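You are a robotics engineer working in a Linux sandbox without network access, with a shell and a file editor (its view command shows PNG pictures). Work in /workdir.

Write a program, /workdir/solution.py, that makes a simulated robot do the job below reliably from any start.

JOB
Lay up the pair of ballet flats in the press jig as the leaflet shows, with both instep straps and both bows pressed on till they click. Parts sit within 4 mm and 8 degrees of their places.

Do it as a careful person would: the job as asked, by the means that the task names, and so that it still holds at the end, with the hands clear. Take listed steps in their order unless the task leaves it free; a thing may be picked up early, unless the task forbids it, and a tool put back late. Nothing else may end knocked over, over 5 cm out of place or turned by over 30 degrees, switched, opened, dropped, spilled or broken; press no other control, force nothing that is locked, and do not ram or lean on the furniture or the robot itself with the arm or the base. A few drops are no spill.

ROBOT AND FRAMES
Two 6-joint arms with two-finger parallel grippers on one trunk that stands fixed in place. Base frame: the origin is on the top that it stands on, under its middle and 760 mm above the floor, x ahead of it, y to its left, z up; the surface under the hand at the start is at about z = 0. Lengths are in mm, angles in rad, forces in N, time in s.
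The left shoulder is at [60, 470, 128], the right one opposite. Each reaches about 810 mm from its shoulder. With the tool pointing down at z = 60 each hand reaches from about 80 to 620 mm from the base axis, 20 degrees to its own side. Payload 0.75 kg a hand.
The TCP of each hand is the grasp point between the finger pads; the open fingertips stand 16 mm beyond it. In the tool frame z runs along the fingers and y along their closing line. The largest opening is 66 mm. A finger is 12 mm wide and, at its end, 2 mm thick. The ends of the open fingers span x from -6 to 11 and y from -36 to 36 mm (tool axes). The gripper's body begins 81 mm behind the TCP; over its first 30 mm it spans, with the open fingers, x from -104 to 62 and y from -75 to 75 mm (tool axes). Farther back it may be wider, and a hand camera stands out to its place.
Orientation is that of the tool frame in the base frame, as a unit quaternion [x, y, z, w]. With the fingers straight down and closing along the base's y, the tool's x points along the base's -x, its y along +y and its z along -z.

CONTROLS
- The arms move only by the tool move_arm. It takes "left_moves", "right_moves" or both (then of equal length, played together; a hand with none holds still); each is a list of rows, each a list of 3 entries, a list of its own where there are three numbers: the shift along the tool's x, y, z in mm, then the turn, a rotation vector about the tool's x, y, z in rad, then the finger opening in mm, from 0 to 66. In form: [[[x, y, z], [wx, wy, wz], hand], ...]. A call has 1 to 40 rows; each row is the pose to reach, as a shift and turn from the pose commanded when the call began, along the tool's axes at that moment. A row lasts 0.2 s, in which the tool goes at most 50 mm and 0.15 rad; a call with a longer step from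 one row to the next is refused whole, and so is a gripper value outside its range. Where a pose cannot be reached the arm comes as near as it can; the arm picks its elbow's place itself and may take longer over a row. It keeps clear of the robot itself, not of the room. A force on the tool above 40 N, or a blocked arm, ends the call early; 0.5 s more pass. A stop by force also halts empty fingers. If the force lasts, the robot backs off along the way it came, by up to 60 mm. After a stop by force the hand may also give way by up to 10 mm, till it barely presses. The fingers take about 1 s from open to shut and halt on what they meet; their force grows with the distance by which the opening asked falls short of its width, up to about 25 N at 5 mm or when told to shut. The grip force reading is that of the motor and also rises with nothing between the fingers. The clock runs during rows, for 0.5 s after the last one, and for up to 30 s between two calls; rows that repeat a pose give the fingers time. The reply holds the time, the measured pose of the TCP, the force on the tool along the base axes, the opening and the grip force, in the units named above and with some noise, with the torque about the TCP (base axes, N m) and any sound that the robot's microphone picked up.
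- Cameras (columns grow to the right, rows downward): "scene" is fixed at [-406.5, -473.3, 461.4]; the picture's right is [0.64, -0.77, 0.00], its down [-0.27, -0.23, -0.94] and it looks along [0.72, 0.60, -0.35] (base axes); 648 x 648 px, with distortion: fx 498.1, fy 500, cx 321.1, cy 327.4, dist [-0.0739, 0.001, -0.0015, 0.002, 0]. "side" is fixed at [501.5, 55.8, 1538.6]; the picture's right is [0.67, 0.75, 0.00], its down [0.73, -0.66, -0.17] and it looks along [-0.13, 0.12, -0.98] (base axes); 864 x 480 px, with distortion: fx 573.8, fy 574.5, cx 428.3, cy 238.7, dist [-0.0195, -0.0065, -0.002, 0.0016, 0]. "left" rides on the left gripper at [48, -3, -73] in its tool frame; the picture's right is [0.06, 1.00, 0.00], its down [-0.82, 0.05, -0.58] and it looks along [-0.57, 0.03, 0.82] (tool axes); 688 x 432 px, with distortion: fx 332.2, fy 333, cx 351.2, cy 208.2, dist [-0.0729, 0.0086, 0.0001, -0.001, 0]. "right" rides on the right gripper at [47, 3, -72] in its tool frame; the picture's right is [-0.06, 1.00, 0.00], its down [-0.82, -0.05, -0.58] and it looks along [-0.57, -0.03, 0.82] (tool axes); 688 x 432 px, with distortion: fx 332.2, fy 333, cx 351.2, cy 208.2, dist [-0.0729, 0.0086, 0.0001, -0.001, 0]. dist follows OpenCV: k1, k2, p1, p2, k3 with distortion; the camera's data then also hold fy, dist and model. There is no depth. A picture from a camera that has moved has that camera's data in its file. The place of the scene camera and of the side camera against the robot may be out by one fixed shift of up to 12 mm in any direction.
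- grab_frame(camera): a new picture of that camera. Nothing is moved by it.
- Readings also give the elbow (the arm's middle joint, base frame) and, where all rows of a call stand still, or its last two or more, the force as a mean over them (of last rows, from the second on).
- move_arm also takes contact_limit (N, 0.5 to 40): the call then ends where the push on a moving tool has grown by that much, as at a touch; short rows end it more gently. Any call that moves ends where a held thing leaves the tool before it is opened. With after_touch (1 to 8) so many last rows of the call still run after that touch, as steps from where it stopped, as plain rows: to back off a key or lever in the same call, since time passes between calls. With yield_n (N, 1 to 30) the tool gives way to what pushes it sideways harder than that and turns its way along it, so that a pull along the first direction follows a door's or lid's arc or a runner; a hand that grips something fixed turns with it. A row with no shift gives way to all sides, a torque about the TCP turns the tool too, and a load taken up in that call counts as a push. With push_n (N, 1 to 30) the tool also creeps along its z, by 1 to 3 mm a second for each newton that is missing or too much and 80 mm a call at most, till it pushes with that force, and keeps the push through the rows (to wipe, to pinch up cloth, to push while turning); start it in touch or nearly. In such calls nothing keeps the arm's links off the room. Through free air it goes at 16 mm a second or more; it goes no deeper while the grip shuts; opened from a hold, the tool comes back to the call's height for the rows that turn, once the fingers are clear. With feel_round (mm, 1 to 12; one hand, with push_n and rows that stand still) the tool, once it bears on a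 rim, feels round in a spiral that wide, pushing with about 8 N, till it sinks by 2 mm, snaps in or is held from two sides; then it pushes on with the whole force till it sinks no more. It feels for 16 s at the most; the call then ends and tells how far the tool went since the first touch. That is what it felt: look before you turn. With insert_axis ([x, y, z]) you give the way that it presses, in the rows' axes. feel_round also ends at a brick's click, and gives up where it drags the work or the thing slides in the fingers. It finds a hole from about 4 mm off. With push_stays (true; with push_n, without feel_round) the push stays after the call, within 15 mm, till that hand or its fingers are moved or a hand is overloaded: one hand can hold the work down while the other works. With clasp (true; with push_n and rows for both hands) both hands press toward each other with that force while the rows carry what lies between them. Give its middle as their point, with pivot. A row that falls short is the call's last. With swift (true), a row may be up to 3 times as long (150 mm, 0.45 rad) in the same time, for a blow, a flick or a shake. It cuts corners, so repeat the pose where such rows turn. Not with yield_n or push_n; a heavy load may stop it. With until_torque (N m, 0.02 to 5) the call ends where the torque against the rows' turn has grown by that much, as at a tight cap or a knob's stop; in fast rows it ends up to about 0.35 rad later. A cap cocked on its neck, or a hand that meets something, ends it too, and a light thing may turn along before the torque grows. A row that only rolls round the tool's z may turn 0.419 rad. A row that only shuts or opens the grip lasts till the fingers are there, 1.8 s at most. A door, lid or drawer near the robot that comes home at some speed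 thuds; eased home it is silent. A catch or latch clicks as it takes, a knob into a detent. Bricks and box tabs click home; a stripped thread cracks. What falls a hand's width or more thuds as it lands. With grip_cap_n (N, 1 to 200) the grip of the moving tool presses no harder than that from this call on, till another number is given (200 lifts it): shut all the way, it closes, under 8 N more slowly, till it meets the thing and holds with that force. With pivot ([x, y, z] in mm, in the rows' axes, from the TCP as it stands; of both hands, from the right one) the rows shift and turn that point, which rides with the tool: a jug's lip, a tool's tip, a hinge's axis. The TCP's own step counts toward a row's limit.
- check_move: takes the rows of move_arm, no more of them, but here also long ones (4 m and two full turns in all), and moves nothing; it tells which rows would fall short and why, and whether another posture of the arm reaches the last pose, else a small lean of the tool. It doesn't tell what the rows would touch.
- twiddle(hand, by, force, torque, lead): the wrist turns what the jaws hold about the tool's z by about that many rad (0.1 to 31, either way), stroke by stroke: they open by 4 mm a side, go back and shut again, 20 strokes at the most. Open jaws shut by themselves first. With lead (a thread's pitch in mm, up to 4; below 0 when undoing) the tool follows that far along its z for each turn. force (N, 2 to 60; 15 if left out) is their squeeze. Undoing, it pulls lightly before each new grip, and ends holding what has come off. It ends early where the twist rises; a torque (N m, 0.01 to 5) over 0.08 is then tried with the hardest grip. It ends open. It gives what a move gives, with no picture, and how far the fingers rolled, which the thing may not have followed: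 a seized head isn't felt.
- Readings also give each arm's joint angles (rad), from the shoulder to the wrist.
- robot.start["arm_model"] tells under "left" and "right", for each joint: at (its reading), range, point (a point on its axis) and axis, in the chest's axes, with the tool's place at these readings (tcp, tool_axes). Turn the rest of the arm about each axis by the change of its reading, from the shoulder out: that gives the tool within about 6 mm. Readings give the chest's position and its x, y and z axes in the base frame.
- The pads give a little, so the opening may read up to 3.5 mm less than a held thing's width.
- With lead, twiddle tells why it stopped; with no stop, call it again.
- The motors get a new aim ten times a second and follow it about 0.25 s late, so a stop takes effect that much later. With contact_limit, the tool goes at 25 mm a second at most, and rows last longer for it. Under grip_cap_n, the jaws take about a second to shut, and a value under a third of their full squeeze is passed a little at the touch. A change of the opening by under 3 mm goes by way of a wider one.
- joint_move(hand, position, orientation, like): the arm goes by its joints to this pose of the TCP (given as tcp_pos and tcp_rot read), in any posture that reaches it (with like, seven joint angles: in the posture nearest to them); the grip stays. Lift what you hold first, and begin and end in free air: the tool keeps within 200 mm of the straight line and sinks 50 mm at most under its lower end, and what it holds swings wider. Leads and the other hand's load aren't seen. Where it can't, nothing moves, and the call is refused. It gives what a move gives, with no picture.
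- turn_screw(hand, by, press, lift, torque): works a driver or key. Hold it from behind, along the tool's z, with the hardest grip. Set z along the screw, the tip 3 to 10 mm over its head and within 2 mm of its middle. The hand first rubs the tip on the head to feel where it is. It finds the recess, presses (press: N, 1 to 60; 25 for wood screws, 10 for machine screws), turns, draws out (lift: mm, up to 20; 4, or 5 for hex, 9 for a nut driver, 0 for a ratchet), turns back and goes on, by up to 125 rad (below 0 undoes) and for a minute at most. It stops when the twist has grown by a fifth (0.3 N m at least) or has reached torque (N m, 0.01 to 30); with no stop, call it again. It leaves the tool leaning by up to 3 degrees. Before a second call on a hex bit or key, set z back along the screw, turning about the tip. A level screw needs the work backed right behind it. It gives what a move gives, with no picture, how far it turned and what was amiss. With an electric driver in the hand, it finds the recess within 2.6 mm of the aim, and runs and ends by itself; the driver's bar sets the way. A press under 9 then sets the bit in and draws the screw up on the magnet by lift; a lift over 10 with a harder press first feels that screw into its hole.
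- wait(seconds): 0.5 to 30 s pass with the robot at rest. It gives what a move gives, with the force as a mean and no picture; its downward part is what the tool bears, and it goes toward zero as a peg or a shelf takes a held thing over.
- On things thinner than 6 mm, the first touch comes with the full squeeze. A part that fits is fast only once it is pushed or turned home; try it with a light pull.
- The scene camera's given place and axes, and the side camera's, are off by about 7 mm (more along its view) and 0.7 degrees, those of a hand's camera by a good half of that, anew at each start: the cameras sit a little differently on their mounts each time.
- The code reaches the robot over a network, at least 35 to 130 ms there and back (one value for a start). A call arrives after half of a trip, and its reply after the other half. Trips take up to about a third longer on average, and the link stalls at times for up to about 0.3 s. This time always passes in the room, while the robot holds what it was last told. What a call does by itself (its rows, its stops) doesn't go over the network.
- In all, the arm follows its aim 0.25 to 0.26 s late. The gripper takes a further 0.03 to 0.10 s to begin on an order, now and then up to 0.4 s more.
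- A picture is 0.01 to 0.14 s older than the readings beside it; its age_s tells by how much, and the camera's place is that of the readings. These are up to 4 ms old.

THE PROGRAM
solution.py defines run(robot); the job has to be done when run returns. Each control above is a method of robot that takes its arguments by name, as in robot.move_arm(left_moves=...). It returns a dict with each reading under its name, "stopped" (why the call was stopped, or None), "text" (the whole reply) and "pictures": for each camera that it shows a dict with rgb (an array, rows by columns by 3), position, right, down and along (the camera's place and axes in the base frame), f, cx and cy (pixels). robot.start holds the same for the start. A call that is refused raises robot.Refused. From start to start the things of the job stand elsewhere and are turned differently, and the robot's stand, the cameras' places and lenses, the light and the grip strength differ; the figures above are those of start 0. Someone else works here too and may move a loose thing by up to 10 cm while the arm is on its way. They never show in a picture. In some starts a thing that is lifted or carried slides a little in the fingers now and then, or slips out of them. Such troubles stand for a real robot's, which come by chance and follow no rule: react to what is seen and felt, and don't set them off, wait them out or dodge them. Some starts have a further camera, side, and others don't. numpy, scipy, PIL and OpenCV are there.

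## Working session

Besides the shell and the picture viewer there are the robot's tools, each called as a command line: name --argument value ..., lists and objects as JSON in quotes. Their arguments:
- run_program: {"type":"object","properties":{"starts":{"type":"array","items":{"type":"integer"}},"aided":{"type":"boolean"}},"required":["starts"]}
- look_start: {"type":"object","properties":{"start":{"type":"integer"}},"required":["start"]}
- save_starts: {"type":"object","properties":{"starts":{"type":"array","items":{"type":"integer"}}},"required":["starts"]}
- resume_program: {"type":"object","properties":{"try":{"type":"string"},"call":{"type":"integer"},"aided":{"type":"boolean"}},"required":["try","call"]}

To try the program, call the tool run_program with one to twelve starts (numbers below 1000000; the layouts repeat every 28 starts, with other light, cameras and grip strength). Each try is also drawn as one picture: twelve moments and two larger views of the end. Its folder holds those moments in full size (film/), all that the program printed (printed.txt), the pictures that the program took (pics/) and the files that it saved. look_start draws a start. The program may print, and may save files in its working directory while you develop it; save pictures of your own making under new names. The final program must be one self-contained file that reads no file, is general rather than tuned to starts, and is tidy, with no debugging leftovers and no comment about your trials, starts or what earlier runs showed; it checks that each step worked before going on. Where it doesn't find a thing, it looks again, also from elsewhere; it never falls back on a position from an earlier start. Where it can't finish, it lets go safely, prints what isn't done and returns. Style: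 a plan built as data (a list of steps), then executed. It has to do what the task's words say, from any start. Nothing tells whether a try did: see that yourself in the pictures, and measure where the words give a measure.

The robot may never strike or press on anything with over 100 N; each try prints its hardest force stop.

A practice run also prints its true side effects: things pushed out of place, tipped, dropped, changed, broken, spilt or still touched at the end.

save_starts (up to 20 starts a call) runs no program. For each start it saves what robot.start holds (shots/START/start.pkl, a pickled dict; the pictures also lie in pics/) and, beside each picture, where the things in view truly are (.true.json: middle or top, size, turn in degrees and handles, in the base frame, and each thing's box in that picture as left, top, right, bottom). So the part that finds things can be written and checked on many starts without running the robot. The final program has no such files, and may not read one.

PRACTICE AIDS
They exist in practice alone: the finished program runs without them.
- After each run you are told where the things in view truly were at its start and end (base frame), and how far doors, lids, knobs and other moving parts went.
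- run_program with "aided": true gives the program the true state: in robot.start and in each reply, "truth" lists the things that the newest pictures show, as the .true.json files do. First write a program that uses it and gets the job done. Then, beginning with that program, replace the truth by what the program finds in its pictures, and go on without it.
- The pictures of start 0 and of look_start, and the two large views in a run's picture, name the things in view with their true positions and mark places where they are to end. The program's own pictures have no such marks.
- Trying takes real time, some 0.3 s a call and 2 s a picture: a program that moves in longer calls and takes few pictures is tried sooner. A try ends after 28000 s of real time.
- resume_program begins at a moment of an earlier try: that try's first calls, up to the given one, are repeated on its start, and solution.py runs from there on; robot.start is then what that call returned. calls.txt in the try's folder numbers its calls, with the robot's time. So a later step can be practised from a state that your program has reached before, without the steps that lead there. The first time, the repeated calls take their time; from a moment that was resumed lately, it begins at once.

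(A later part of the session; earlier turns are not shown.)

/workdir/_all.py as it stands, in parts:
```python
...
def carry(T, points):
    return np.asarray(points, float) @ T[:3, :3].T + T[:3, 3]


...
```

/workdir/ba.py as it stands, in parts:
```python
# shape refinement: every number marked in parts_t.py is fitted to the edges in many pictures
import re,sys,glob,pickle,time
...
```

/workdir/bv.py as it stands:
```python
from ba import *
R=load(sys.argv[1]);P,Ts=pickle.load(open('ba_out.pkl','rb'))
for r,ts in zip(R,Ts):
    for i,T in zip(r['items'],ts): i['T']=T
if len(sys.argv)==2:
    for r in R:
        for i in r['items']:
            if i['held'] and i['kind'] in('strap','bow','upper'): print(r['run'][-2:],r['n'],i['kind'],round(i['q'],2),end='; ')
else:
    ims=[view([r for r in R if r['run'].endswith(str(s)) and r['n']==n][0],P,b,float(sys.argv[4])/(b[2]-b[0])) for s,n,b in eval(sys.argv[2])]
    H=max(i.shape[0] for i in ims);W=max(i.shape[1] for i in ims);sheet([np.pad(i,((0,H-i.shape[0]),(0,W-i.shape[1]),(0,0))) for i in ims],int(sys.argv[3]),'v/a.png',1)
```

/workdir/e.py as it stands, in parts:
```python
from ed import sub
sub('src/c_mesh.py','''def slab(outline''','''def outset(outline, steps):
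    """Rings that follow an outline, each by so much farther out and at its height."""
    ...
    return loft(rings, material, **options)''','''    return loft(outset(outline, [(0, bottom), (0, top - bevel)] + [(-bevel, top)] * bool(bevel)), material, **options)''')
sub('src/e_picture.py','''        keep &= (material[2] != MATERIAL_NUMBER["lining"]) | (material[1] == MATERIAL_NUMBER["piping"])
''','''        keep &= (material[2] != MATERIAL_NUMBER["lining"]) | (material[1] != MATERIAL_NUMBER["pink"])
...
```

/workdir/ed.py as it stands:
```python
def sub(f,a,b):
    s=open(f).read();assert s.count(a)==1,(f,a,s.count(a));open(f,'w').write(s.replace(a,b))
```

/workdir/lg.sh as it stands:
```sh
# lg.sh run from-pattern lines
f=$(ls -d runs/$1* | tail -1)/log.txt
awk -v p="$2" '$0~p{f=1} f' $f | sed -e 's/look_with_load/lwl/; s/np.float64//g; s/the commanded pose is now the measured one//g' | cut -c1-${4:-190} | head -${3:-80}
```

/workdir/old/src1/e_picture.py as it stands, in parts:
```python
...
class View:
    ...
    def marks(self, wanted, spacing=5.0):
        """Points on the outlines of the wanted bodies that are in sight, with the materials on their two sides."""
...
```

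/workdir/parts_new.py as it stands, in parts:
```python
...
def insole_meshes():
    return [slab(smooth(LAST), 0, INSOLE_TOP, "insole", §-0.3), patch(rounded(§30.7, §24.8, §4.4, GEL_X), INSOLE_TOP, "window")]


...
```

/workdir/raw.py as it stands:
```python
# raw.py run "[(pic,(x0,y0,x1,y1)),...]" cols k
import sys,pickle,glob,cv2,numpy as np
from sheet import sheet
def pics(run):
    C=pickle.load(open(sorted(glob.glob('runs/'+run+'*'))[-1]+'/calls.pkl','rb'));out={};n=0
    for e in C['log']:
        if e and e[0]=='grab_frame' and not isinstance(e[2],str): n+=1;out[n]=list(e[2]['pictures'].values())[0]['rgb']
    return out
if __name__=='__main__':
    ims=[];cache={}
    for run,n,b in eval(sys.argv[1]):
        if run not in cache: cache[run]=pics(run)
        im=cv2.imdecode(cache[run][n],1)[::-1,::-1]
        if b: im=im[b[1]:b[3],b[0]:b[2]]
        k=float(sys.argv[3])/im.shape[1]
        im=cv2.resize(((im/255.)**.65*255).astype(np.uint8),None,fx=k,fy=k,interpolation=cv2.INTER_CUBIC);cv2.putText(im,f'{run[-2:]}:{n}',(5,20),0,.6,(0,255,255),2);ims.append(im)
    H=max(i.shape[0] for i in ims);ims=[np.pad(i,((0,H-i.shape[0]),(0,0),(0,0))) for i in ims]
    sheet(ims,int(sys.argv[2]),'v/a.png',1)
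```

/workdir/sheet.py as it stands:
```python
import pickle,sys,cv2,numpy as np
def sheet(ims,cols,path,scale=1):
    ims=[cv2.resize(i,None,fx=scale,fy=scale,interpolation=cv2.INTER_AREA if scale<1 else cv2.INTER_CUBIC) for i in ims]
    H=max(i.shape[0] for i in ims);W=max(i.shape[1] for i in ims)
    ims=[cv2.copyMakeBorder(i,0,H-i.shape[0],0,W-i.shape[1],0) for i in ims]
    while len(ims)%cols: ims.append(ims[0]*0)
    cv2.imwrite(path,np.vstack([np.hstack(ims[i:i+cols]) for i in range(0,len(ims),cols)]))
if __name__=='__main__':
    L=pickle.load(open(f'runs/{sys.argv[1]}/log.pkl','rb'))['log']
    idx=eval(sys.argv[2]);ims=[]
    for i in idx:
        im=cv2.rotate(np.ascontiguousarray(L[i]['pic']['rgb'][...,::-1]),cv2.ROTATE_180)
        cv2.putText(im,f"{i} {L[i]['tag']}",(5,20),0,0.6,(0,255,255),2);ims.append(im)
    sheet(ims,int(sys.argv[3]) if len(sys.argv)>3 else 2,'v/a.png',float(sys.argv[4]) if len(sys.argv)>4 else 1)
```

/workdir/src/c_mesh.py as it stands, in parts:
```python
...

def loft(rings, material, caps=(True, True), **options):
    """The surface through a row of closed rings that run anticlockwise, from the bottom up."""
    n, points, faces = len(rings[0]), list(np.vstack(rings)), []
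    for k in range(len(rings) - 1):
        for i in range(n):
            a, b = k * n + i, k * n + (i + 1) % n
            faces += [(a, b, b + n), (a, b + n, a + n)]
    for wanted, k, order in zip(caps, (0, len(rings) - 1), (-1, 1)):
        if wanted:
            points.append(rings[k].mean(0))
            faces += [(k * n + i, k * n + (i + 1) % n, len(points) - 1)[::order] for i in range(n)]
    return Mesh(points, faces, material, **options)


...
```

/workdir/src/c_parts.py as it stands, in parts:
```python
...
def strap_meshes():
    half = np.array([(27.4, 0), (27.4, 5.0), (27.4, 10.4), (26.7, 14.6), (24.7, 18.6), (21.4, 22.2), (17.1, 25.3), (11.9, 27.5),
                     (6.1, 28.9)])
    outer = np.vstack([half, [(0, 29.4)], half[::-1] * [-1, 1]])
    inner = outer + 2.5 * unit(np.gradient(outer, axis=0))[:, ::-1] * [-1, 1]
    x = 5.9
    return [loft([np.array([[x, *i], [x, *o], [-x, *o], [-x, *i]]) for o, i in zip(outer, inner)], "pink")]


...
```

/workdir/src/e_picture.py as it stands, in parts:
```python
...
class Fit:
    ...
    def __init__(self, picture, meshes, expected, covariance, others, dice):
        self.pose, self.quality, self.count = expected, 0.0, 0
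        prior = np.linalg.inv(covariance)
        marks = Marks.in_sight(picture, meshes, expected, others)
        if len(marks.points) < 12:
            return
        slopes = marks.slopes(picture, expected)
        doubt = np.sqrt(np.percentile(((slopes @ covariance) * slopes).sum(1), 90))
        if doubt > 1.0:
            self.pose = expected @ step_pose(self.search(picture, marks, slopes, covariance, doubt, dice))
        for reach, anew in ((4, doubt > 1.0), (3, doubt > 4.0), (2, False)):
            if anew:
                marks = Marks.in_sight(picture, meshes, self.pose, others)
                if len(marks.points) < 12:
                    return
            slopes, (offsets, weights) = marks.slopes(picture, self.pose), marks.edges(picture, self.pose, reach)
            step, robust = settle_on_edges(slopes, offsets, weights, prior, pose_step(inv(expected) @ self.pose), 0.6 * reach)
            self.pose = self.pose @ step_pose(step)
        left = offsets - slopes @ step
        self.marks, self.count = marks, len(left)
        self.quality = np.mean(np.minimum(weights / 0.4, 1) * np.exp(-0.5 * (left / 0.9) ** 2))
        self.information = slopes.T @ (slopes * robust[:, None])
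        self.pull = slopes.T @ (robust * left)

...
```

```bash
cd /workdir && cat lagd.py; ls runs; ./lg.sh 013_start29 "STEP strap 1" 150
```

```text
from rp import *
import sys
def moves(run):
    C=pickle.load(open(rundir(run)+'/calls.pkl','rb'));last=C['start'];out=[];cmd={}
    def qof(r,h): return inverse(h,pose(r[h+'_tcp_pos'],Rotation.from_quat(r[h+'_tcp_rot']).as_matrix()))
    for i,e in enumerate(C['log']):
        if e is None or isinstance(e[2],str): continue
        nm,kw,r=e
        if 'left_tcp_pos' not in r: continue
        if nm=='joint_move':
            h=kw['hand'];c=np.delete(kw['like'],2)
            nxt=C['log'][i+1] if i+1<len(C['log']) else None
            later=qof(nxt[2],h) if nxt and nxt[0]=='wait' else None
            out.append(dict(i=i+1,h=h,q0=qof(last,h),c0=cmd.get(h),c=c,q=qof(r,h),dt=r['clock']-last['clock'],later=later,F=r[h+'_wrist_force'][2],w=r[h+'_gripper_width']))
            cmd[h]=c
        last=r
    return out
if __name__=='__main__':
    from plot import *
    ims=[]
    for run in ['013_start29','013_start30','013_start31','013_start32']:
        M=[m for m in moves(run) if m['h']=='left' and m['c0'] is not None]
        for j in range(5):
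            d=np.array([m['c'][j]-m['q0'][j] for m in M]);l=np.array([m['q'][j]-m['c'][j] for m in M])
            r=[np.linalg.norm(forward(m['h'],m['c'])[:2,3]-shoulder(m['h'])[:2]) for m in M]
            ims.append(scatter(d*1000,l*1000,r,(-120,120),(-25,40),f'{run} j{j}',xt=range(-100,101,50),yt=range(-20,41,10),cl=(200,680)))
    grid(ims,5)
003_start0
004_start0
005_start27
006_start27
007_start26
007_start27
008_start18
008_start23
008_start25
008_start26
009_start28
009_start29
009_start30
009_start31
009_start32
009_start33
009_start34
009_start35
009_start36
009_start37
010_start28
010_start34
011_start32
011_start34
011_start37
012_start32
012_start35
013_start29
013_start30
013_start31
013_start32
STEP strap 1 call 558 real 590 cpu 36
   pic113 c561 inspect<pick tray:0.74/32/0/0 strap:0.92/144/1/1
     c564 approach off [0.1 0.  0.7] yaw -0.1 lag [2 1 2 3 1 4]
   pic114 c565 pick<lay tray:0.88/20/0/0 strap:0.92/156/1/1
     c568 approach off [ 0.2 -0.1 -0.2] yaw -5.5 lag [2 3 1 3 3 1]
     c569 open 67 -> 65.7 moved [-0.1  0.  -0.1] F4
     c570 l lower    tip [389.1 606.3   5.5] off [0.1 0.6 0.7] lag [ 3  1  0 -1  3  1] F4 w65.7
     c571 open 0 -> 53.9 moved [ 0.  -0.3 -1. ] F7
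   pic115 c574 lwl<put upper:0.70/172/2/2 sole:0.46/57/1/1 insole:0.60/37/1/1 jig:0.80/81/1/1 upper:0.75/197/2/2 strap*:0.54/149/1/24
     c577 approach off [-0.   0.5 -0.4] yaw 2.7 lag [ 1  5 -1  4  7  2]
strap: the strap does not show in the fingers
   pic116 c578 lwl<put upper:0.75/189/1/1 sole:0.49/33/0/0 insole:0.00/0/0/0 jig:0.86/79/2/2 sole:0.83/45/2/2 strap*:0.52/147/0/0
     c579 open 64 -> 63.9 moved [-0.1  0.3 -0.9] F2
     c581 open 66 -> 63.9 moved [-0.1  0.2  0.9] F-5
   pic117 c584 inspect<pick upper:0.65/216/6/6 jig:0.96/69/0/0 sole:0.67/41/2/2 insole:0.56/14/0/0 upper:0.70/207/1/1 strap:0.77/143/28/49
     c587 approach off [ 0.3 -0.6  0.1] yaw -2.0 lag [ 2  5 -2  1  5  3]
   pic118 c588 pick<lay jig:0.96/74/1/1 upper:0.68/195/1/1 insole:0.61/16/0/0 sole:0.73/42/2/2 upper:0.70/226/2/2 strap:0.79/135/9/17
     c589 open 67 -> 63.9 moved [ 2.2  0.2 -0.6] F4
     c590 l lower    tip [305.3 157.3  57.6] off [1.7 1.1 0.6] lag [-3  4 -2  1  5  0] F4 w63.9
     c591 open 0 -> 53.9 moved [-0.3 -0.4 -0.8] F4
   pic119 c595 lwl<put upper:0.66/178/4/4 sole:0.42/53/0/0 insole:0.60/33/0/0 jig:0.81/80/7/7 upper:0.77/206/4/4 strap*:0.63/150/3/25
     c598 approach off [ 0.1  0.5 -0.5] yaw 1.1 lag [ 0  6 -1  4  6  1]
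strap: the strap does not show in the fingers
   pic120 c599 lwl<put upper:0.72/192/3/3 sole:0.52/38/0/0 insole:0.00/0/0/0 jig:0.84/77/6/6 sole:0.77/45/1/1 strap*:0.50/148/0/0
     c600 open 64 -> 64.0 moved [-0.3  0.7 -0.7] F2
     c602 open 66 -> 64.0 moved [ 0.1 -0.   0.4] F-5
   pic121 c604 inspect<pick upper:0.65/187/2/2 sole:0.46/67/1/1 insole:0.69/21/1/1 jig:0.85/94/3/3 upper:0.77/196/3/3 strap:0.56/137/24/306
     c607 approach off [ 0.  -0.4 -0.2] yaw 2.3 lag [ 0  7 -1  5  4  2]
   pic122 c608 pick<lay upper:0.71/172/1/1 sole:0.48/63/0/0 insole:0.00/0/0/0 jig:0.86/85/2/2 upper:0.79/203/1/1 strap:0.57/142/8/13
     c611 approach off [-0.1  0.7 -0.1] yaw 0.8 lag [1 5 2 3 2 4]
     c612 open 67 -> 64.0 moved [ 0.   0.1 -0.1] F3
     c613 l lower    tip [300.3 157.8  58.6] off [0.7 0.2 1.5] lag [ 2  6 -5 -3 12  7] F3 w64.0
     c615 l lower    tip [300.1 158.   57.3] off [0.4 0.5 1.4] lag [ 1  1  3 -2  3  4] F4 w64.0
     c616 open 0 -> 53.9 moved [ 0.  -0.1 -1.1] F4
   pic123 c619 lwl<put upper:0.70/176/5/5 sole:0.42/61/0/0 insole:0.56/31/1/1 jig:0.84/82/1/1 upper:0.78/207/2/2 strap*:0.61/144/5/5
     c622 approach off [ 0.  -0.1  0.8] yaw 1.5 lag [-1  1  4  7 -2  2]
   pic124 c623 lwl<put upper:0.72/198/5/5 sole:0.49/34/0/0 insole:0.00/0/0/0 jig:0.83/81/3/3 upper:0.69/168/2/2 strap*:0.55/144/1/1
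     c626 approach off [-0.4 -0.1  0.3] yaw -5.2 lag [0 2 2 6 3 0]
   !! 627 joint_move None ['heard: snap']
     c627 l lower    tip [301.  157.6  55.2] off [ 0.2 -0.4  3.4] lag [ 2  0 -7  3 16 -3] F12 w53.9
   pic125 c628 put<lay upper:0.70/204/5/5 sole:0.51/26/0/0 insole:0.00/0/0/0 jig:0.80/84/1/1 sole:0.76/46/2/2 strap*:0.57/151/1/1
     c629 l lower    tip [301.  157.4  55. ] off [ 0.3 -0.5  6.3] lag [ 1 -7 -8  3 19 -4] F21 w53.9
     c630 l lower    tip [301.2 157.   54.9] off [ 0.5 -0.8  9.2] lag [  1 -13 -10   4  22  -4] F24 w53.9
     c631 l lower    tip [301.4 156.6  54.7] off [ 0.6 -1.1 12. ] lag [  2 -19 -11   2  24  -2] F29 w53.9
     c632 l lower    tip [301.7 156.3  54.3] off [ 0.9 -1.4 14.6] lag [  2 -24 -14   2  29  -1] F31 w53.9
     c633 l lower    tip [302.2 156.1  53.2] off [ 1.3 -1.5 16.5] lag [  2 -29 -13   0  28  -2] F32 w54.0
     c634 l lower    tip [302.8 155.9  51.9] off [ 1.8 -1.6 18.2] lag [  2 -34 -12  -1  27   1] F36 w54.0
     c635 l lower    tip [301.2 158.1  52.9] off [ 0.5  0.2 -1.8] lag [ 3  3  7 -2 -7 -5] F1 w53.9
click False
     c636 open 64 -> 63.9 moved [-0.8  1.3 -1.2] F1
     c638 open 66 -> 63.9 moved [-0.  -0.   0.4] F-5
laid strap 1 True ((0.7962238045101164), (0.5055751467163818)) [-0.41 -0.29  0.4   0.   -0.   -0.01]
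   pic126 c640 inspect<lay upper:0.72/192/3/3 sole:0.42/55/1/1 insole:0.39/23/0/0 jig:0.81/95/1/1 upper:0.79/192/1/1 strap:0.60/150/2/2
   TRUE strap [307.0, 154.0, 62.0] yaw 90.0 tilt 0 [47.0, 77.0] est [301.8 157.9  45.7] 179.0 0.8
STEP strap -1 call 640 real 721 cpu 41
   pic127 c643 inspect<pick tray:0.98/39/1/1 strap:0.86/158/1/1
     c646 approach off [0.5 1.6 4.1] yaw 2.2 lag [-2  0  1  8  4 -4]
   pic128 c647 pick<lay tray:0.99/31/1/1 strap:0.80/174/0/0
     c650 approach off [0.  0.1 0.2] yaw 0.9 lag [ 1  0  0  5  5 -1]
     c651 open 67 -> 65.7 moved [-0.  -0.1 -0.1] F3
     c652 r lower    tip [ 162.8 -297.5    5.5] off [1.1 0.  0.7] lag [ -2   0  -4   2   9 -10] F4 w65.7
     c653 open 0 -> 54.1 moved [-0.   0.1 -0.4] F9
   pic129 c656 lwl<put upper:0.71/161/4/4 sole:0.39/43/0/0 insole:0.55/17/2/2 jig:0.82/78/5/5 upper:0.76/152/11/11 strap*:0.55/141/1/1
     c659 approach off [ -5.6   1.6 -14.1] yaw 10.2 lag [10 29 -8  7 10 -1]
   pic130 c660 lwl<put upper:0.65/217/2/2 sole:0.61/21/0/0 insole:0.00/0/0/0 jig:0.83/82/5/5 strap*:0.57/154/1/1
     c663 approach off [ 3.9 -3.3 -9.3] yaw -10.6 lag [ 6 34  3  3  2  1]
     c666 approach off [ 2.  -1.7 -3.7] yaw -4.7 lag [ 2 35 10  4 -2  1]
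     c669 approach off [ 1.9 -0.4  3.1] yaw -1.3 lag [ 1 38 -3  2  7  0]
     c672 approach off [-0.4 -0.1 -1.5] yaw -4.9 lag [ 1 40 -4  1  8  4]
   !! 673 joint_move None ['heard: snap']
     c673 r lower    tip [301.9  51.3  52.1] off [-0.  -0.2  1.4] lag [ 1 36 -1  1  7 -2] F4 w54.1
   pic131 c674 put<lay upper:0.65/219/5/5 sole:0.52/23/1/1 insole:0.00/0/0/0 jig:0.86/74/6/6 strap*:0.45/148/1/1
     c675 r lower    tip [302.   51.5  51.8] off [ 0.1 -0.2  4.1] lag [ 1 30  2  1  6 -3] F5 w54.1
     c676 r lower    tip [302.1  51.5  51.8] off [ 0.2 -0.2  7.1] lag [ 1 30 -8  1 16 -3] F7 w54.1
     c677 r lower    tip [302.1  51.6  51.8] off [ 0.2 -0.2 10.1] lag [ 1 23 -5  1 16 -3] F9 w54.1
     c678 r lower    tip [302.2  51.5  51.7] off [ 0.3 -0.3 13.1] lag [ 1 19 -6  0 19 -3] F11 w54.1
     c679 r lower    tip [302.3  51.5  51.8] off [ 0.4 -0.3 16.2] lag [ 1 12 -4  0 19 -4] F13 w54.1
     c680 r lower    tip [302.4  51.5  51.8] off [ 0.4 -0.4 19.1] lag [ 0  6 -2  2 19 -5] F14 w54.1
     c681 r lower    tip [302.8  51.1  63.4] off [ 0.8 -0.8  9.8] lag [-1 10 21  1 -6 -4] F-4 w54.1
click False
     c682 open 64 -> 64.2 moved [0.1 0.1 0.2] F1
     c684 open 66 -> 64.2 moved [0.1 0.2 0.3] F-3
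laid strap -1 True ((0.9440903180964022), (0.5678112911668739)) [ 0.71  0.12  0.39  0.01 -0.    0.01]
   pic132 c686 inspect<lay upper:0.71/200/4/4 sole:0.50/34/3/3 insole:0.00/0/0/0 jig:0.81/94/2/2 sole:0.56/46/6/6 strap:0.62/183/2/2
   TRUE strap [307.0, 154.0, 62.0] yaw 90.0 tilt 0 [47.0, 77.0] est [301.9  51.1  46. ] 0.2 0.5
STEP bow 1 call 686 real 796 cpu 42
   pic133 c689 inspect<pick tray:0.98/36/0/0 bow:0.73/106/2/2
     c692 approach off [ 0.2 -0.3 -0.5] yaw 0.9 lag [3 4 0 2 3 6]
   pic134 c693 pick<lay tray:0.94/22/4/4 bow:0.64/136/2/2
     c696 approach off [-0.2 -0.2  0. ] yaw 0.2 lag [ 3  5 -1  2  6  6]
     c697 open 48 -> 47.9 moved [ 0.2  0.1 -0.5] F3
     c698 l lower    tip [453.9 563.2   2.7] off [0.1 0.1 0.6] lag [3 2 1 1 4 1] F3 w47.9
     c699 open 0 -> 36.4 moved [-0.2  0.3 -1.1] F7
   pic135 c702 lwl<put upper:0.62/115/3/3 sole:0.57/41/0/0 insole:0.00/0/0/0 upper:0.73/157/4/4 sole:0.81/40/0/0 bow*:0.61/115/1/7
     c705 approach off [ 0.   0.8 -1. ] yaw -4.4 lag [ 0  5  3  6  3 -2]
   pic136 c706 lwl<put insole:0.00/0/0/0 sole:0.44/48/2/2 upper:0.75/121/3/3 upper:0.69/138/1/1 sole:0.76/44/0/0 bow*:0.60/102/0/27
     c709 approach off [ 0.3 -0.  -0. ] yaw 3.3 lag [1 4 4 4 1 1]
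     c712 approach off [0.3 0.1 0.8] yaw 3.2 lag [1 3 4 2 1 5]
   !! 713 joint_move None ['heard: snap']
     c713 l lower    tip [364.5 152.9  61.6] off [ 0.2 -0.1  1.4] lag [1 0 3 0 1 4] F6 w36.4
   pic137 c714 put<lay upper:0.72/133/3/3 sole:0.58/52/2/2 insole:0.00/0/0/0 sole:0.74/45/0/0 upper:0.59/92/1/1 bow*:0.64/97/1/1
     c715 l lower    tip [364.1 152.7  61. ] off [-0.1 -0.6  3.7] lag [ 3 -2 -1  0  8  3] F14 w36.4
     c716 l lower    tip [364.3 152.4  60.7] off [ 0.  -0.8  6.5] lag [ 4 -7 -3 -2 11  5] F16 w36.4
     c717 l lower    tip [364.5 152.2  60.7] off [ 0.2 -1.   9.5] lag [  4 -10  -9  -2  20   3] F18 w36.4
     c718 l lower    tip [365.1 151.9  60. ] off [ 0.8 -1.3 11.8] lag [  4 -15  -9  -2  19   1] F22 w36.4
     c719 l lower    tip [365.5 151.7  59.6] off [ 1.1 -1.5 14.4] lag [  3 -20 -11  -1  21   1] F23 w36.4
     c720 l lower    tip [366.2 151.2  58. ] off [ 1.8 -1.9 15.8] lag [  3 -23 -11  -2  19   2] F24 w36.5
   !! 721 joint_move None ['heard: pop']
     c721 l lower    tip [363.1 154.2  59.2] off [-1.1  0.8 -4. ] lag [ 2  8 10  0 -4 -1] F0 w36.5
click False
     c722 open 46 -> 46.4 moved [-0.1  0.2  0.1] F1
     c724 open 66 -> 65.5 moved [-0.  -0.2  0.7] F-4
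laid bow 1 True ((1.3147865835571715), (1.1168689715891744)) [-0.55  1.03  1.05  0.    0.   -0.01]
   pic138 c726 inspect<lay sole:0.31/60/3/3 upper:0.65/128/14/14 insole:0.00/0/0/0 upper:0.72/172/5/5 sole:0.78/39/2/2 bow:0.71/113/7/7
   TRUE bow [370.0, 152.0, 66.0] yaw -90.0 tilt 0 [61.0, 71.0] est [364.  153.9  60. ] -1.2 0.6
STEP bow -1 call 726 real 842 cpu 43
   pic139 c729 inspect<pick bow:0.73/127/2/2
     c732 approach off [ 1.9  1.4 15.3] yaw 7.1 lag [ 6  4  3 -6 -2 12]
   pic140 c733 pick<lay bow:0.67/157/3/3
     c736 approach off [-0.4 -0.2  0.3] yaw 2.8 lag [ 4  4  2 -3  2  7]
     c737 open 48 -> 48.1 moved [-0.7 -0.6 -1.1] F4
     c738 r lower    tip [ 513.7 -344.2    5.2] off [ 0.7 -1.4  0.8] lag [  2   4  -3 -14   9  12] F4 w48.1
     c740 r lower    tip [ 513.2 -344.2    4.7] off [ 0.2 -1.5  0.9] lag [ 1  3 -1 -7 10  3] F4 w48.1
     c741 open 0 -> 36.2 moved [ 0.   0.1 -0.8] F5
   pic141 c745 lwl<put upper:0.58/105/1/1 sole:0.65/27/1/1 insole:0.00/0/0/0 upper:0.58/98/16/16 sole:0.28/26/2/2 bow*:0.62/133/5/20
     c748 approach off [-0.2 -0.5 -3.1] yaw 2.5 lag [1 6 5 8 0 1]
   pic142 c749 lwl<put upper:0.68/101/1/1 sole:0.74/33/3/3 insole:0.00/0/0/0 sole:0.50/37/12/12 insole:0.00/0/0/0 bow*:0.62/129/1/1
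     c752 approach off [ -0.8  -0.6 -10.3] yaw 7.4 lag [ 2 17  8  5 -1  3]
     c755 approach off [ 0.5  0.1 -1.8] yaw 0.3 lag [ 2 23  1  5  3  2]
     c758 approach off [ 0.3 -0.7  0. ] yaw -4.8 lag [ 1 21  4  5  3  5]
     c761 approach off [-0.3  0.1  0.7] yaw -1.3 lag [ 1 19  6  7  1  5]
     c762 r lower    tip [368.7  55.9  65.9] off [0.9 0.4 5. ] lag [-1 14 -1  9  5  0] F3 w36.2
   pic143 c763 put<lay upper:0.65/111/5/5 sole:0.59/30/3/3 insole:0.00/0/0/0 sole:0.45/39/13/13 insole:0.00/0/0/0 bow*:0.66/121/2/2
     c767 approach off [ 0.6 -0.3  1.8] yaw -0.5 lag [ 0 15  9  8 -2  4]
   pic144 c768 lwl<put sole:0.61/33/1/1 insole:0.00/0/0/0 upper:0.67/105/8/8 sole:0.46/35/16/16 insole:0.00/0/0/0 bow*:0.57/133/0/0
     c771 approach off [-0.2  0.4  2.4] yaw 4.1 lag [ 1 18 -1  6  7  0]
   !! 772 joint_move None ['heard: snap']
     c772 r lower    tip [365.5  55.6  63.2] off [-1.8  0.4  2. ] lag [ 5 11  6  1  5 -3] F9 w36.2
   pic145 c773 put<lay upper:0.64/126/3/3 insole:0.00/0/0/0 sole:0.76/29/1/1 sole:0.49/44/9/9 insole:0.00/0/0/0 bow*:0.65/114/1/1
     c777 approach off [-0.3  0.2 -1.8] yaw -2.9 lag [ 3 18  3  2  3  6]
   pic146 c778 lwl<put upper:0.06/104/0/0 sole:0.03/34/0/0 insole:0.00/0/0/0 sole:0.42/36/13/13 insole:0.00/0/0/0 bow*:0.63/128/1/5
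     c781 approach off [-0.  -0.   2.1] yaw -1.1 lag [ 2 16  3  5  4  4]
     c782 r lower    tip [365.5  56.   65.9] off [-1.3  0.7  4.6] lag [ 4 10 -2  7 10  0] F6 w36.2
   pic147 c783 put<lay upper:0.20/118/1/1 insole:0.00/0/0/0 sole:0.46/32/0/0 sole:0.55/41/14/14 insole:0.00/0/0/0 bow*:0.60/121/1/1
     c784 r lower    tip [366.1  56.1  65.7] off [-1.2  1.1  7.5] lag [ 5  7 -4  4 12 -2] F10 w36.2
     c785 r lower    tip [366.3  56.1  65.6] off [-1.1  1.1 10.4] lag [ 5  2 -3  2 13 -4] F14 w36.2
     c786 r lower    tip [366.4  56.2  65.5] off [-1.   1.2 13.3] lag [  5   1 -11   3  21  -7] F15 w36.2
     c787 r lower    tip [366.5  56.2  65.5] off [-1.   1.2 16.3] lag [  6  -3 -14  -1  26  -5] F16 w36.2
     c788 r lower    tip [366.5  56.3  65.4] off [-0.9  1.2 19.1] lag [  6  -9 -11  -1  24  -6] F19 w36.2
     c789 r lower    tip [366.6  56.3  65.3] off [-0.9  1.2 22. ] lag [  7 -13 -12  -2  27  -5] F21 w36.2
```

```bash
cd /workdir && python3 raw.py "[('013_start29',115,(150,0,550,300)),('013_start29',123,(150,0,550,300)),('013_start29',129,(150,0,550,300)),('013_start29',114,(150,0,550,300))]" 2 800
```

```text
(no output)
```

View /workdir/v/a.png

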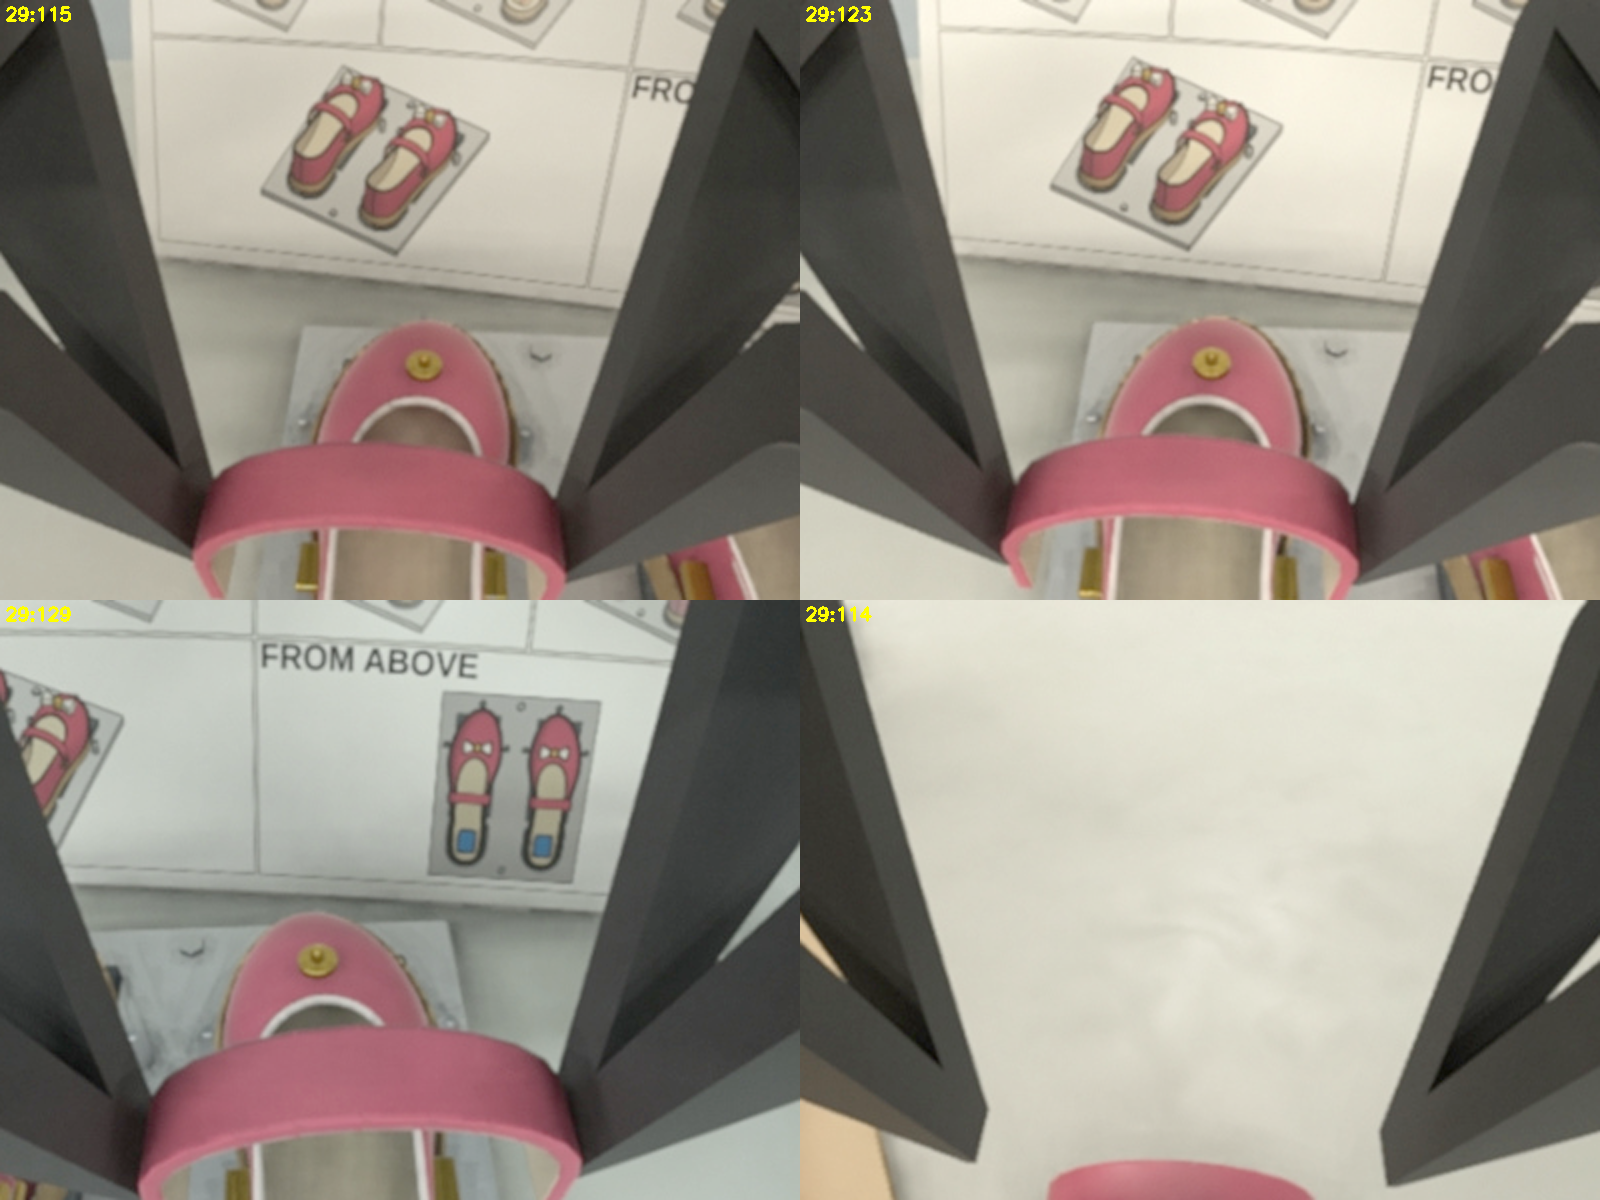

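```bash
cd /workdir && python3 raw.py "[('013_start29',115,(180,190,520,432)),('013_start29',125,(180,190,520,432)),('013_start29',129,(180,190,520,432)),('013_start29',114,(180,190,520,432))]" 2 800
```

```text
(no output)
```

View /workdir/v/a.png

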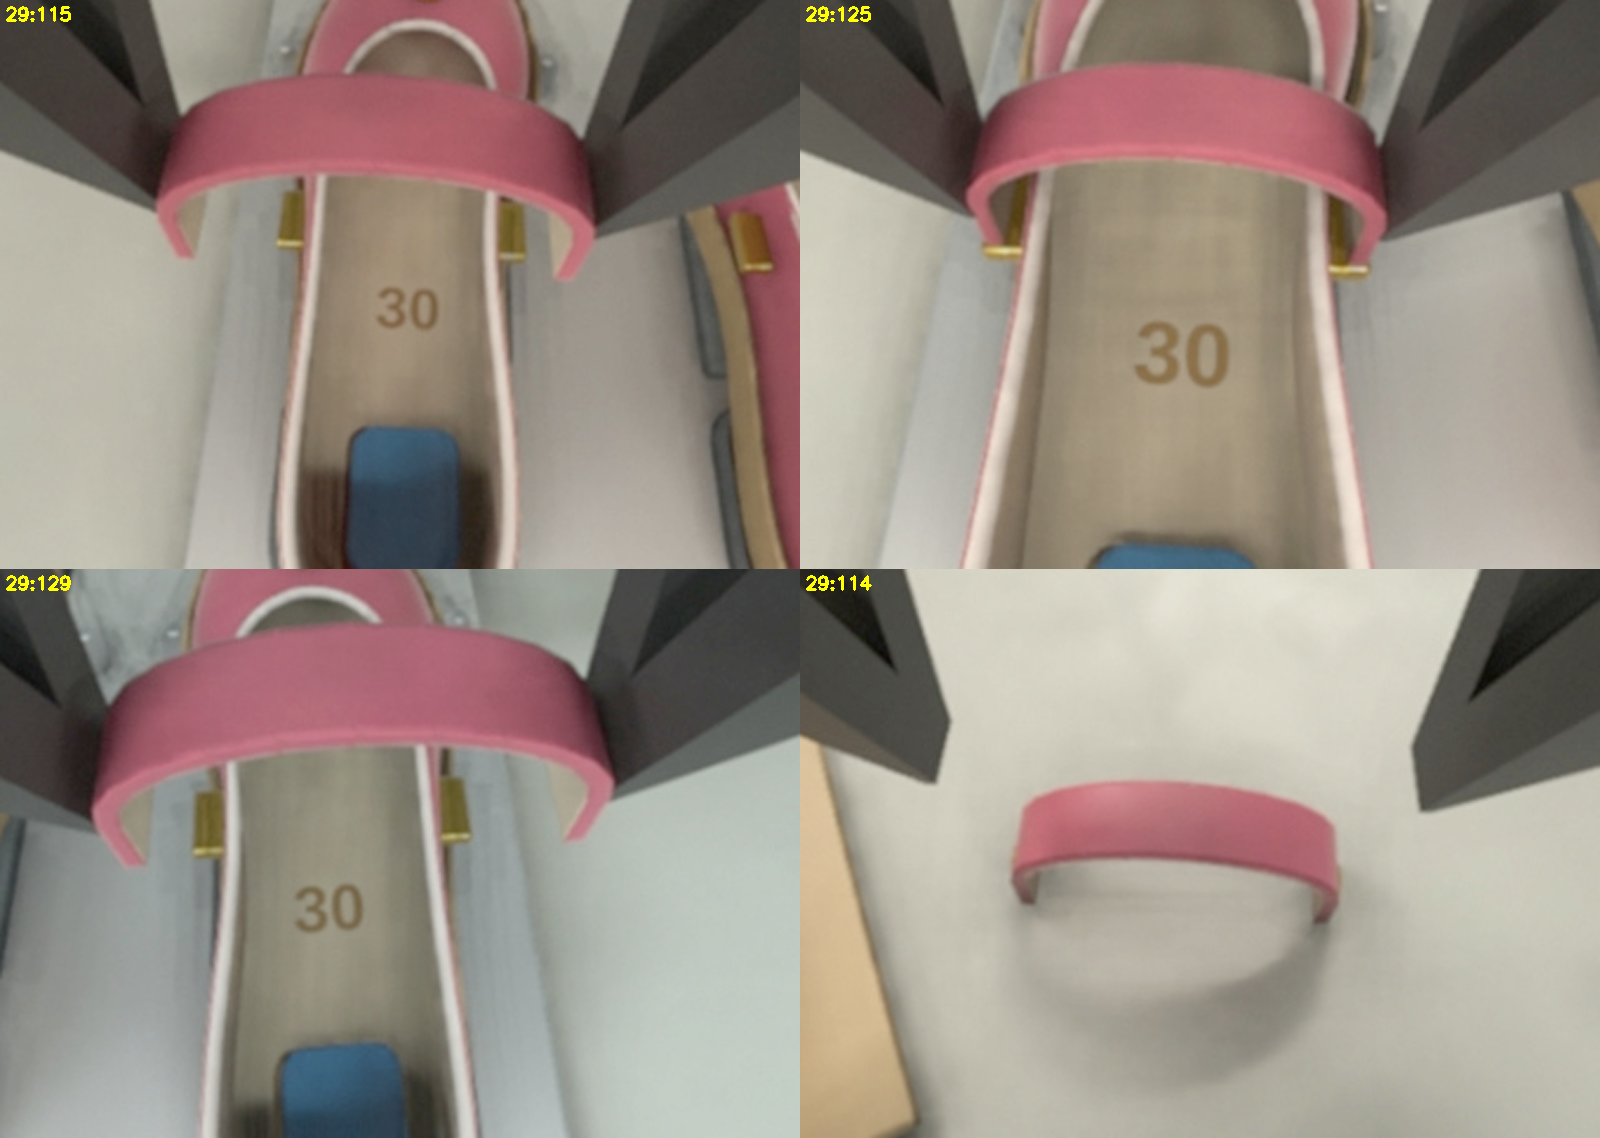

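```bash
cd /workdir && cp parts_t.py old/parts_t0.py && cp parts_new.py parts_t.py && cat > /tmp/e1.py <<'EOF'
import sys; sys.path.insert(0,'/workdir')
from ed import sub
sub('parts_t.py','INSOLE_TOP, "insole", §-0.3)','INSOLE_TOP, "insole")')
sub('parts_t.py','''    return [loft([np.array([[x, *i], [x, *o], [-x, *o], [-x, *i]]) for o, i in zip(outer, inner)], "pink")]''',
'''    cuts = np.array([[[x, *i], [x, *o], [-x, *o], [-x, *i]] for o, i in zip(outer, inner)])
    return [loft(cuts, "pink", closed=False), loft(cuts[:, [3, 0]], "insole", (False, False), closed=False, marks=False)]''')
sub('src/c_mesh.py','''def loft(rings, material, caps=(True, True), **options):
    """The surface through a row of closed rings that run anticlockwise, from the bottom up."""''','''def loft(rings, material, caps=(True, True), closed=True, **options):
    """The surface through a row of rings that run anticlockwise, from the bottom up."""''')
sub('src/c_mesh.py','''        for i in range(n):
            a, b = k * n + i''','''        for i in range(n if closed else n - 1):
            a, b = k * n + i''')
sub('src/e_picture.py','''        self.quality = np.mean(np.minimum(weights / 0.4, 1) * np.exp(-0.5 * (left / 0.9) ** 2))''',
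'''        slack = np.hypot(0.85, 0.18 * picture.focal / carry(self.pose, marks.points)[:, 2])
        self.quality = np.mean(np.minimum(weights / 0.4, 1) * np.exp(-0.5 * (left / slack) ** 2))''')
EOF
python3 /tmp/e1.py && sed 's/§//g' parts_t.py > src/c_parts.py && time python3 ba.py 'ba/013*' "(5,4,3,3,2,2)" && diff parts_t.py parts_new.py | grep '^>' | tail -32 | cut -c1-200
```

```text
327 302
5 step 0.48 bow:0.77 bow*:0.71 cushion:0.89 cushion*:0.87 gel:0.90 gel*:0.94 heel:0.79 heel*:0.89 insole:0.86 insole*:0.88 jig:0.81 shank:0.85 shank*:0.90 sole:0.81 sole*:0.92 strap:0.89 strap*:0.55 tray:0.91 upper:0.72 upper*:0.65
4 step 0.14 bow:0.77 bow*:0.74 cushion:0.89 cushion*:0.88 gel:0.91 gel*:0.94 heel:0.80 heel*:0.90 insole:0.90 insole*:0.92 jig:0.83 shank:0.87 shank*:0.91 sole:0.83 sole*:0.93 strap:0.89 strap*:0.58 tray:0.91 upper:0.73 upper*:0.69
3 step 0.09 bow:0.78 bow*:0.76 cushion:0.89 cushion*:0.88 gel:0.91 gel*:0.94 heel:0.81 heel*:0.90 insole:0.91 insole*:0.93 jig:0.84 shank:0.86 shank*:0.91 sole:0.84 sole*:0.93 strap:0.89 strap*:0.59 tray:0.91 upper:0.74 upper*:0.70
3 step 0.09 bow:0.78 bow*:0.76 cushion:0.89 cushion*:0.88 gel:0.91 gel*:0.94 heel:0.81 heel*:0.90 insole:0.91 insole*:0.93 jig:0.84 shank:0.86 shank*:0.91 sole:0.84 sole*:0.93 strap:0.89 strap*:0.58 tray:0.91 upper:0.74 upper*:0.70
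2 step 0.08 bow:0.78 bow*:0.77 cushion:0.90 cushion*:0.88 gel:0.91 gel*:0.94 heel:0.81 heel*:0.91 insole:0.91 insole*:0.93 jig:0.84 shank:0.86 shank*:0.91 sole:0.85 sole*:0.93 strap:0.89 strap*:0.58 tray:0.91 upper:0.74 upper*:0.71
2 step 0.07 bow:0.78 bow*:0.77 cushion:0.90 cushion*:0.88 gel:0.91 gel*:0.94 heel:0.81 heel*:0.91 insole:0.91 insole*:0.93 jig:0.84 shank:0.86 shank*:0.91 sole:0.84 sole*:0.93 strap:0.89 strap*:0.59 tray:0.91 upper:0.74 upper*:0.71
>                (§-86.2, §17.4, §28.2), (§-95.4, §0.0, §28.5), (§-86.4, §-17.3, §28.0), (§-69.9, §-21.5, §26.0), (§-40.0, §-20.2, §23.3),
>                (§-14.9, §-20.1, §22.3), (§5.2, §-23.7, §22.6), (§25.2, §-29.0, §23.1), (§46.1, §-31.7, §23.0), (§63.4, §-29.2, §22.5),
>                (§79.1, §-24.3, §21.7), (§90.7, §-15.9, §20.9)]
> TOPLINE = [(§38.6, §-1.0, §28.6), (§37.7, §3.9, §28.5), (§34.2, §10.0, §28.0), (§27.9, §14.9, §27.4), (§20.2, §17.7, §27.2),
>            (§10.0, §19.6, §27.6), (§-4.0, §20.0, §28.9), (§-19.9, §19.3, §30.8), (§-44.8, §18.9, §34.6), (§-70.7, §18.8, §40.0),
>            (§-86.7, §15.3, §43.0), (§-95.0, §-0.2, §44.0), (§-86.6, §-15.1, §43.2), (§-70.9, §-19.1, §39.5), (§-45.2, §-18.2, §34.2),
>            (§-25.2, §-17.1, §31.2), (§-8.1, §-17.8, §29.5), (§5.8, §-18.7, §29.5), (§17.8, §-18.8, §28.8), (§27.6, §-16.3, §28.7),
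> PLATE_TOP, RIM_TOP, PAD_TOP, TRAY_TOP, PEDESTAL_TOP = §9.9, §14.7, §17.2, §5.1, 15.0
> POCKET_FLOOR, SOLE_FLOOR, SOLE_TOP, INSOLE_TOP, LEDGE_TOP, STUD_TOP = §3.0, §6.4, §13.3, §2.4, §18.7, §31.5
> HEEL_X, SHANK_X, CUSHION_X, GEL_X = §-73.4, §-18.9, §41.2, §-67.5
> LEDGES, STUD = (§-11.9, §1.6), (§51.1, §-2.3)
>     meshes = [slab(rounded(§226.5, §198.0, 1, §-1.9, steps=2), 0, PLATE_TOP, "plate", §0.4)]
>         rim = outset(inner, ((§4.3, PLATE_TOP), (§4.2, RIM_TOP), (§1.3, RIM_TOP), (0, PLATE_TOP)))
>         meshes += [slab(rounded(§123.6, §55.1, 1.5, §25.4, y, 2), PLATE_TOP, PAD_TOP, "rubber", §0.1),
>     last, inside = smooth(LAST), §-0.2
>     wall = outset(last, ((§3.3, 0), (§3.3, 2), (§3.6, SOLE_TOP - 1), (§2.9, SOLE_TOP), (§2.4, SOLE_TOP), (inside, SOLE_FLOOR)))
>                rounded(§44.1, §36.0, §3.7, CUSHION_X, §-0.4)]
>     return [slab(smooth(LAST), 0, INSOLE_TOP, "insole"), patch(rounded(§30.8, §24.8, §4.4, GEL_X), INSOLE_TOP, "window")]
>     foot, hem = outset(last, ((§-0.2, 0), (§-2.0, 0)))
>     pin = outset(circle(§2.0, *STUD), ((0, STUD_TOP), (0, STUD_TOP + §2.1), (-1, STUD_TOP + §3.2)))
>         slab(rounded(§13.5, 7, 0.5, LEDGES[0], LEDGES[1] + y * §24.9, 2), §15.6, LEDGE_TOP, "gold", §0.2) for y in (1, -1)]
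>     half = np.array([(§27.2, 0), (§27.3, §5.0), (§27.4, §10.4), (§26.8, §14.6), (§24.9, §18.9), (§21.8, §22.5), (§17.3, §25.6), (§12.1, §27.9),
>                      (§6.1, §29.2)])
>     outer = np.vstack([half, [(0, §29.7)], half[::-1] * [-1, 1]])
>     inner = outer + §2.5 * unit(np.gradient(outer, axis=0))[:, ::-1] * [-1, 1]
>     half = np.array([(§3.0, §5.1), (§8.8, §15.1), (§7.8, §17.8)])
>     wing = loft(outset(plan, ((§-1.1, 0), (0, §1.3), (0, §7.0), (§-1.9, §9.2))), "ribbon")
>     knot = outset(circle(§5.3, steps=16), ((§-0.5, 0), (0, 1), (0, §7.6), (§-1.0, §8.9), (§-1.9, §9.8)))
>     "heel": lambda: [slab(d_shape(§49.9, §46.0, §3.3), 0, §7.4, "heel", §0.3)],
>     "shank": lambda: [slab(rounded(§54.0, §11.4, 0.5, steps=2), 0, §0.8, "steel")],
>     "cushion": lambda: [slab(rounded(§41.5, §33.7, §3.6, steps=4), 0, §3.8, "cushion", §0.6)],
>     "gel": lambda: [slab(rounded(§29.0, §23.1, §5.0, steps=4), 0, §5.6, "gel", §0.8)],
real	3m28.210s
user	6m36.686s
sys	0m1.565s
```

```bash
cd /workdir && python3 bv.py 'ba/013*' && python3 bv.py 'ba/013*' "[(29,115,(200,200,500,380)),(29,125,(200,200,500,380)),(29,129,(200,200,500,380)),(29,114,(200,200,500,380))]" 2 800
```

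```text
29 103 upper 0.65; 29 104 upper 0.65; 29 105 upper 0.62; 29 106 upper 0.27; 29 109 upper 0.59; 29 110 upper 0.57; 29 111 upper 0.57; 29 112 upper 0.3; 29 115 strap 0.52; 29 129 strap 0.56; 29 130 strap 0.54; 29 135 bow 0.55; 29 136 bow 0.52; 29 137 bow 0.52; 29 141 bow 0.62; 29 142 bow 0.62; 29 143 bow 0.65; 29 144 bow 0.57; 29 145 bow 0.64; 29 146 bow 0.59; 29 147 bow 0.62; 30 105 upper 0.66; 30 106 upper 0.65; 30 107 upper 0.64; 30 108 upper 0.64; 30 109 upper 0.6; 30 110 upper 0.67; 32 101 upper 0.68; 32 102 upper 0.69; 32 103 upper 0.67; 32 104 upper 0.66; 32 109 upper 0.61; 32 110 upper 0.6; 32 111 upper 0.63; 32 112 upper 0.25; 32 115 strap 0.67; 32 116 strap 0.54; 32 117 strap 0.13; 32 118 strap 0.32; 32 177 strap 0.57; 32 178 strap 0.46; 32 252 bow 0.64; 32 253 bow 0.64; 32 254 bow 0.32; 32 255 bow 0.67; 32 256 bow 0.68; 32 260 bow 0.58; 32 261 bow 0.57; 32 262 bow 0.55; Traceback (most recent call last):
  File "/workdir/bv.py", line 10, in <module>
    ims=[view([r for r in R if r['run'].endswith(str(s)) and r['n']==n][0],P,b,float(sys.argv[4])/(b[2]-b[0])) for s,n,b in eval(sys.argv[2])]
              ~~~~~~~~~~~~~~~~~~~~~~~~~~~~~~~~~~~~~~~~~~~~~~~~~~~~~~~~~^^^
IndexError: list index out of range
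```

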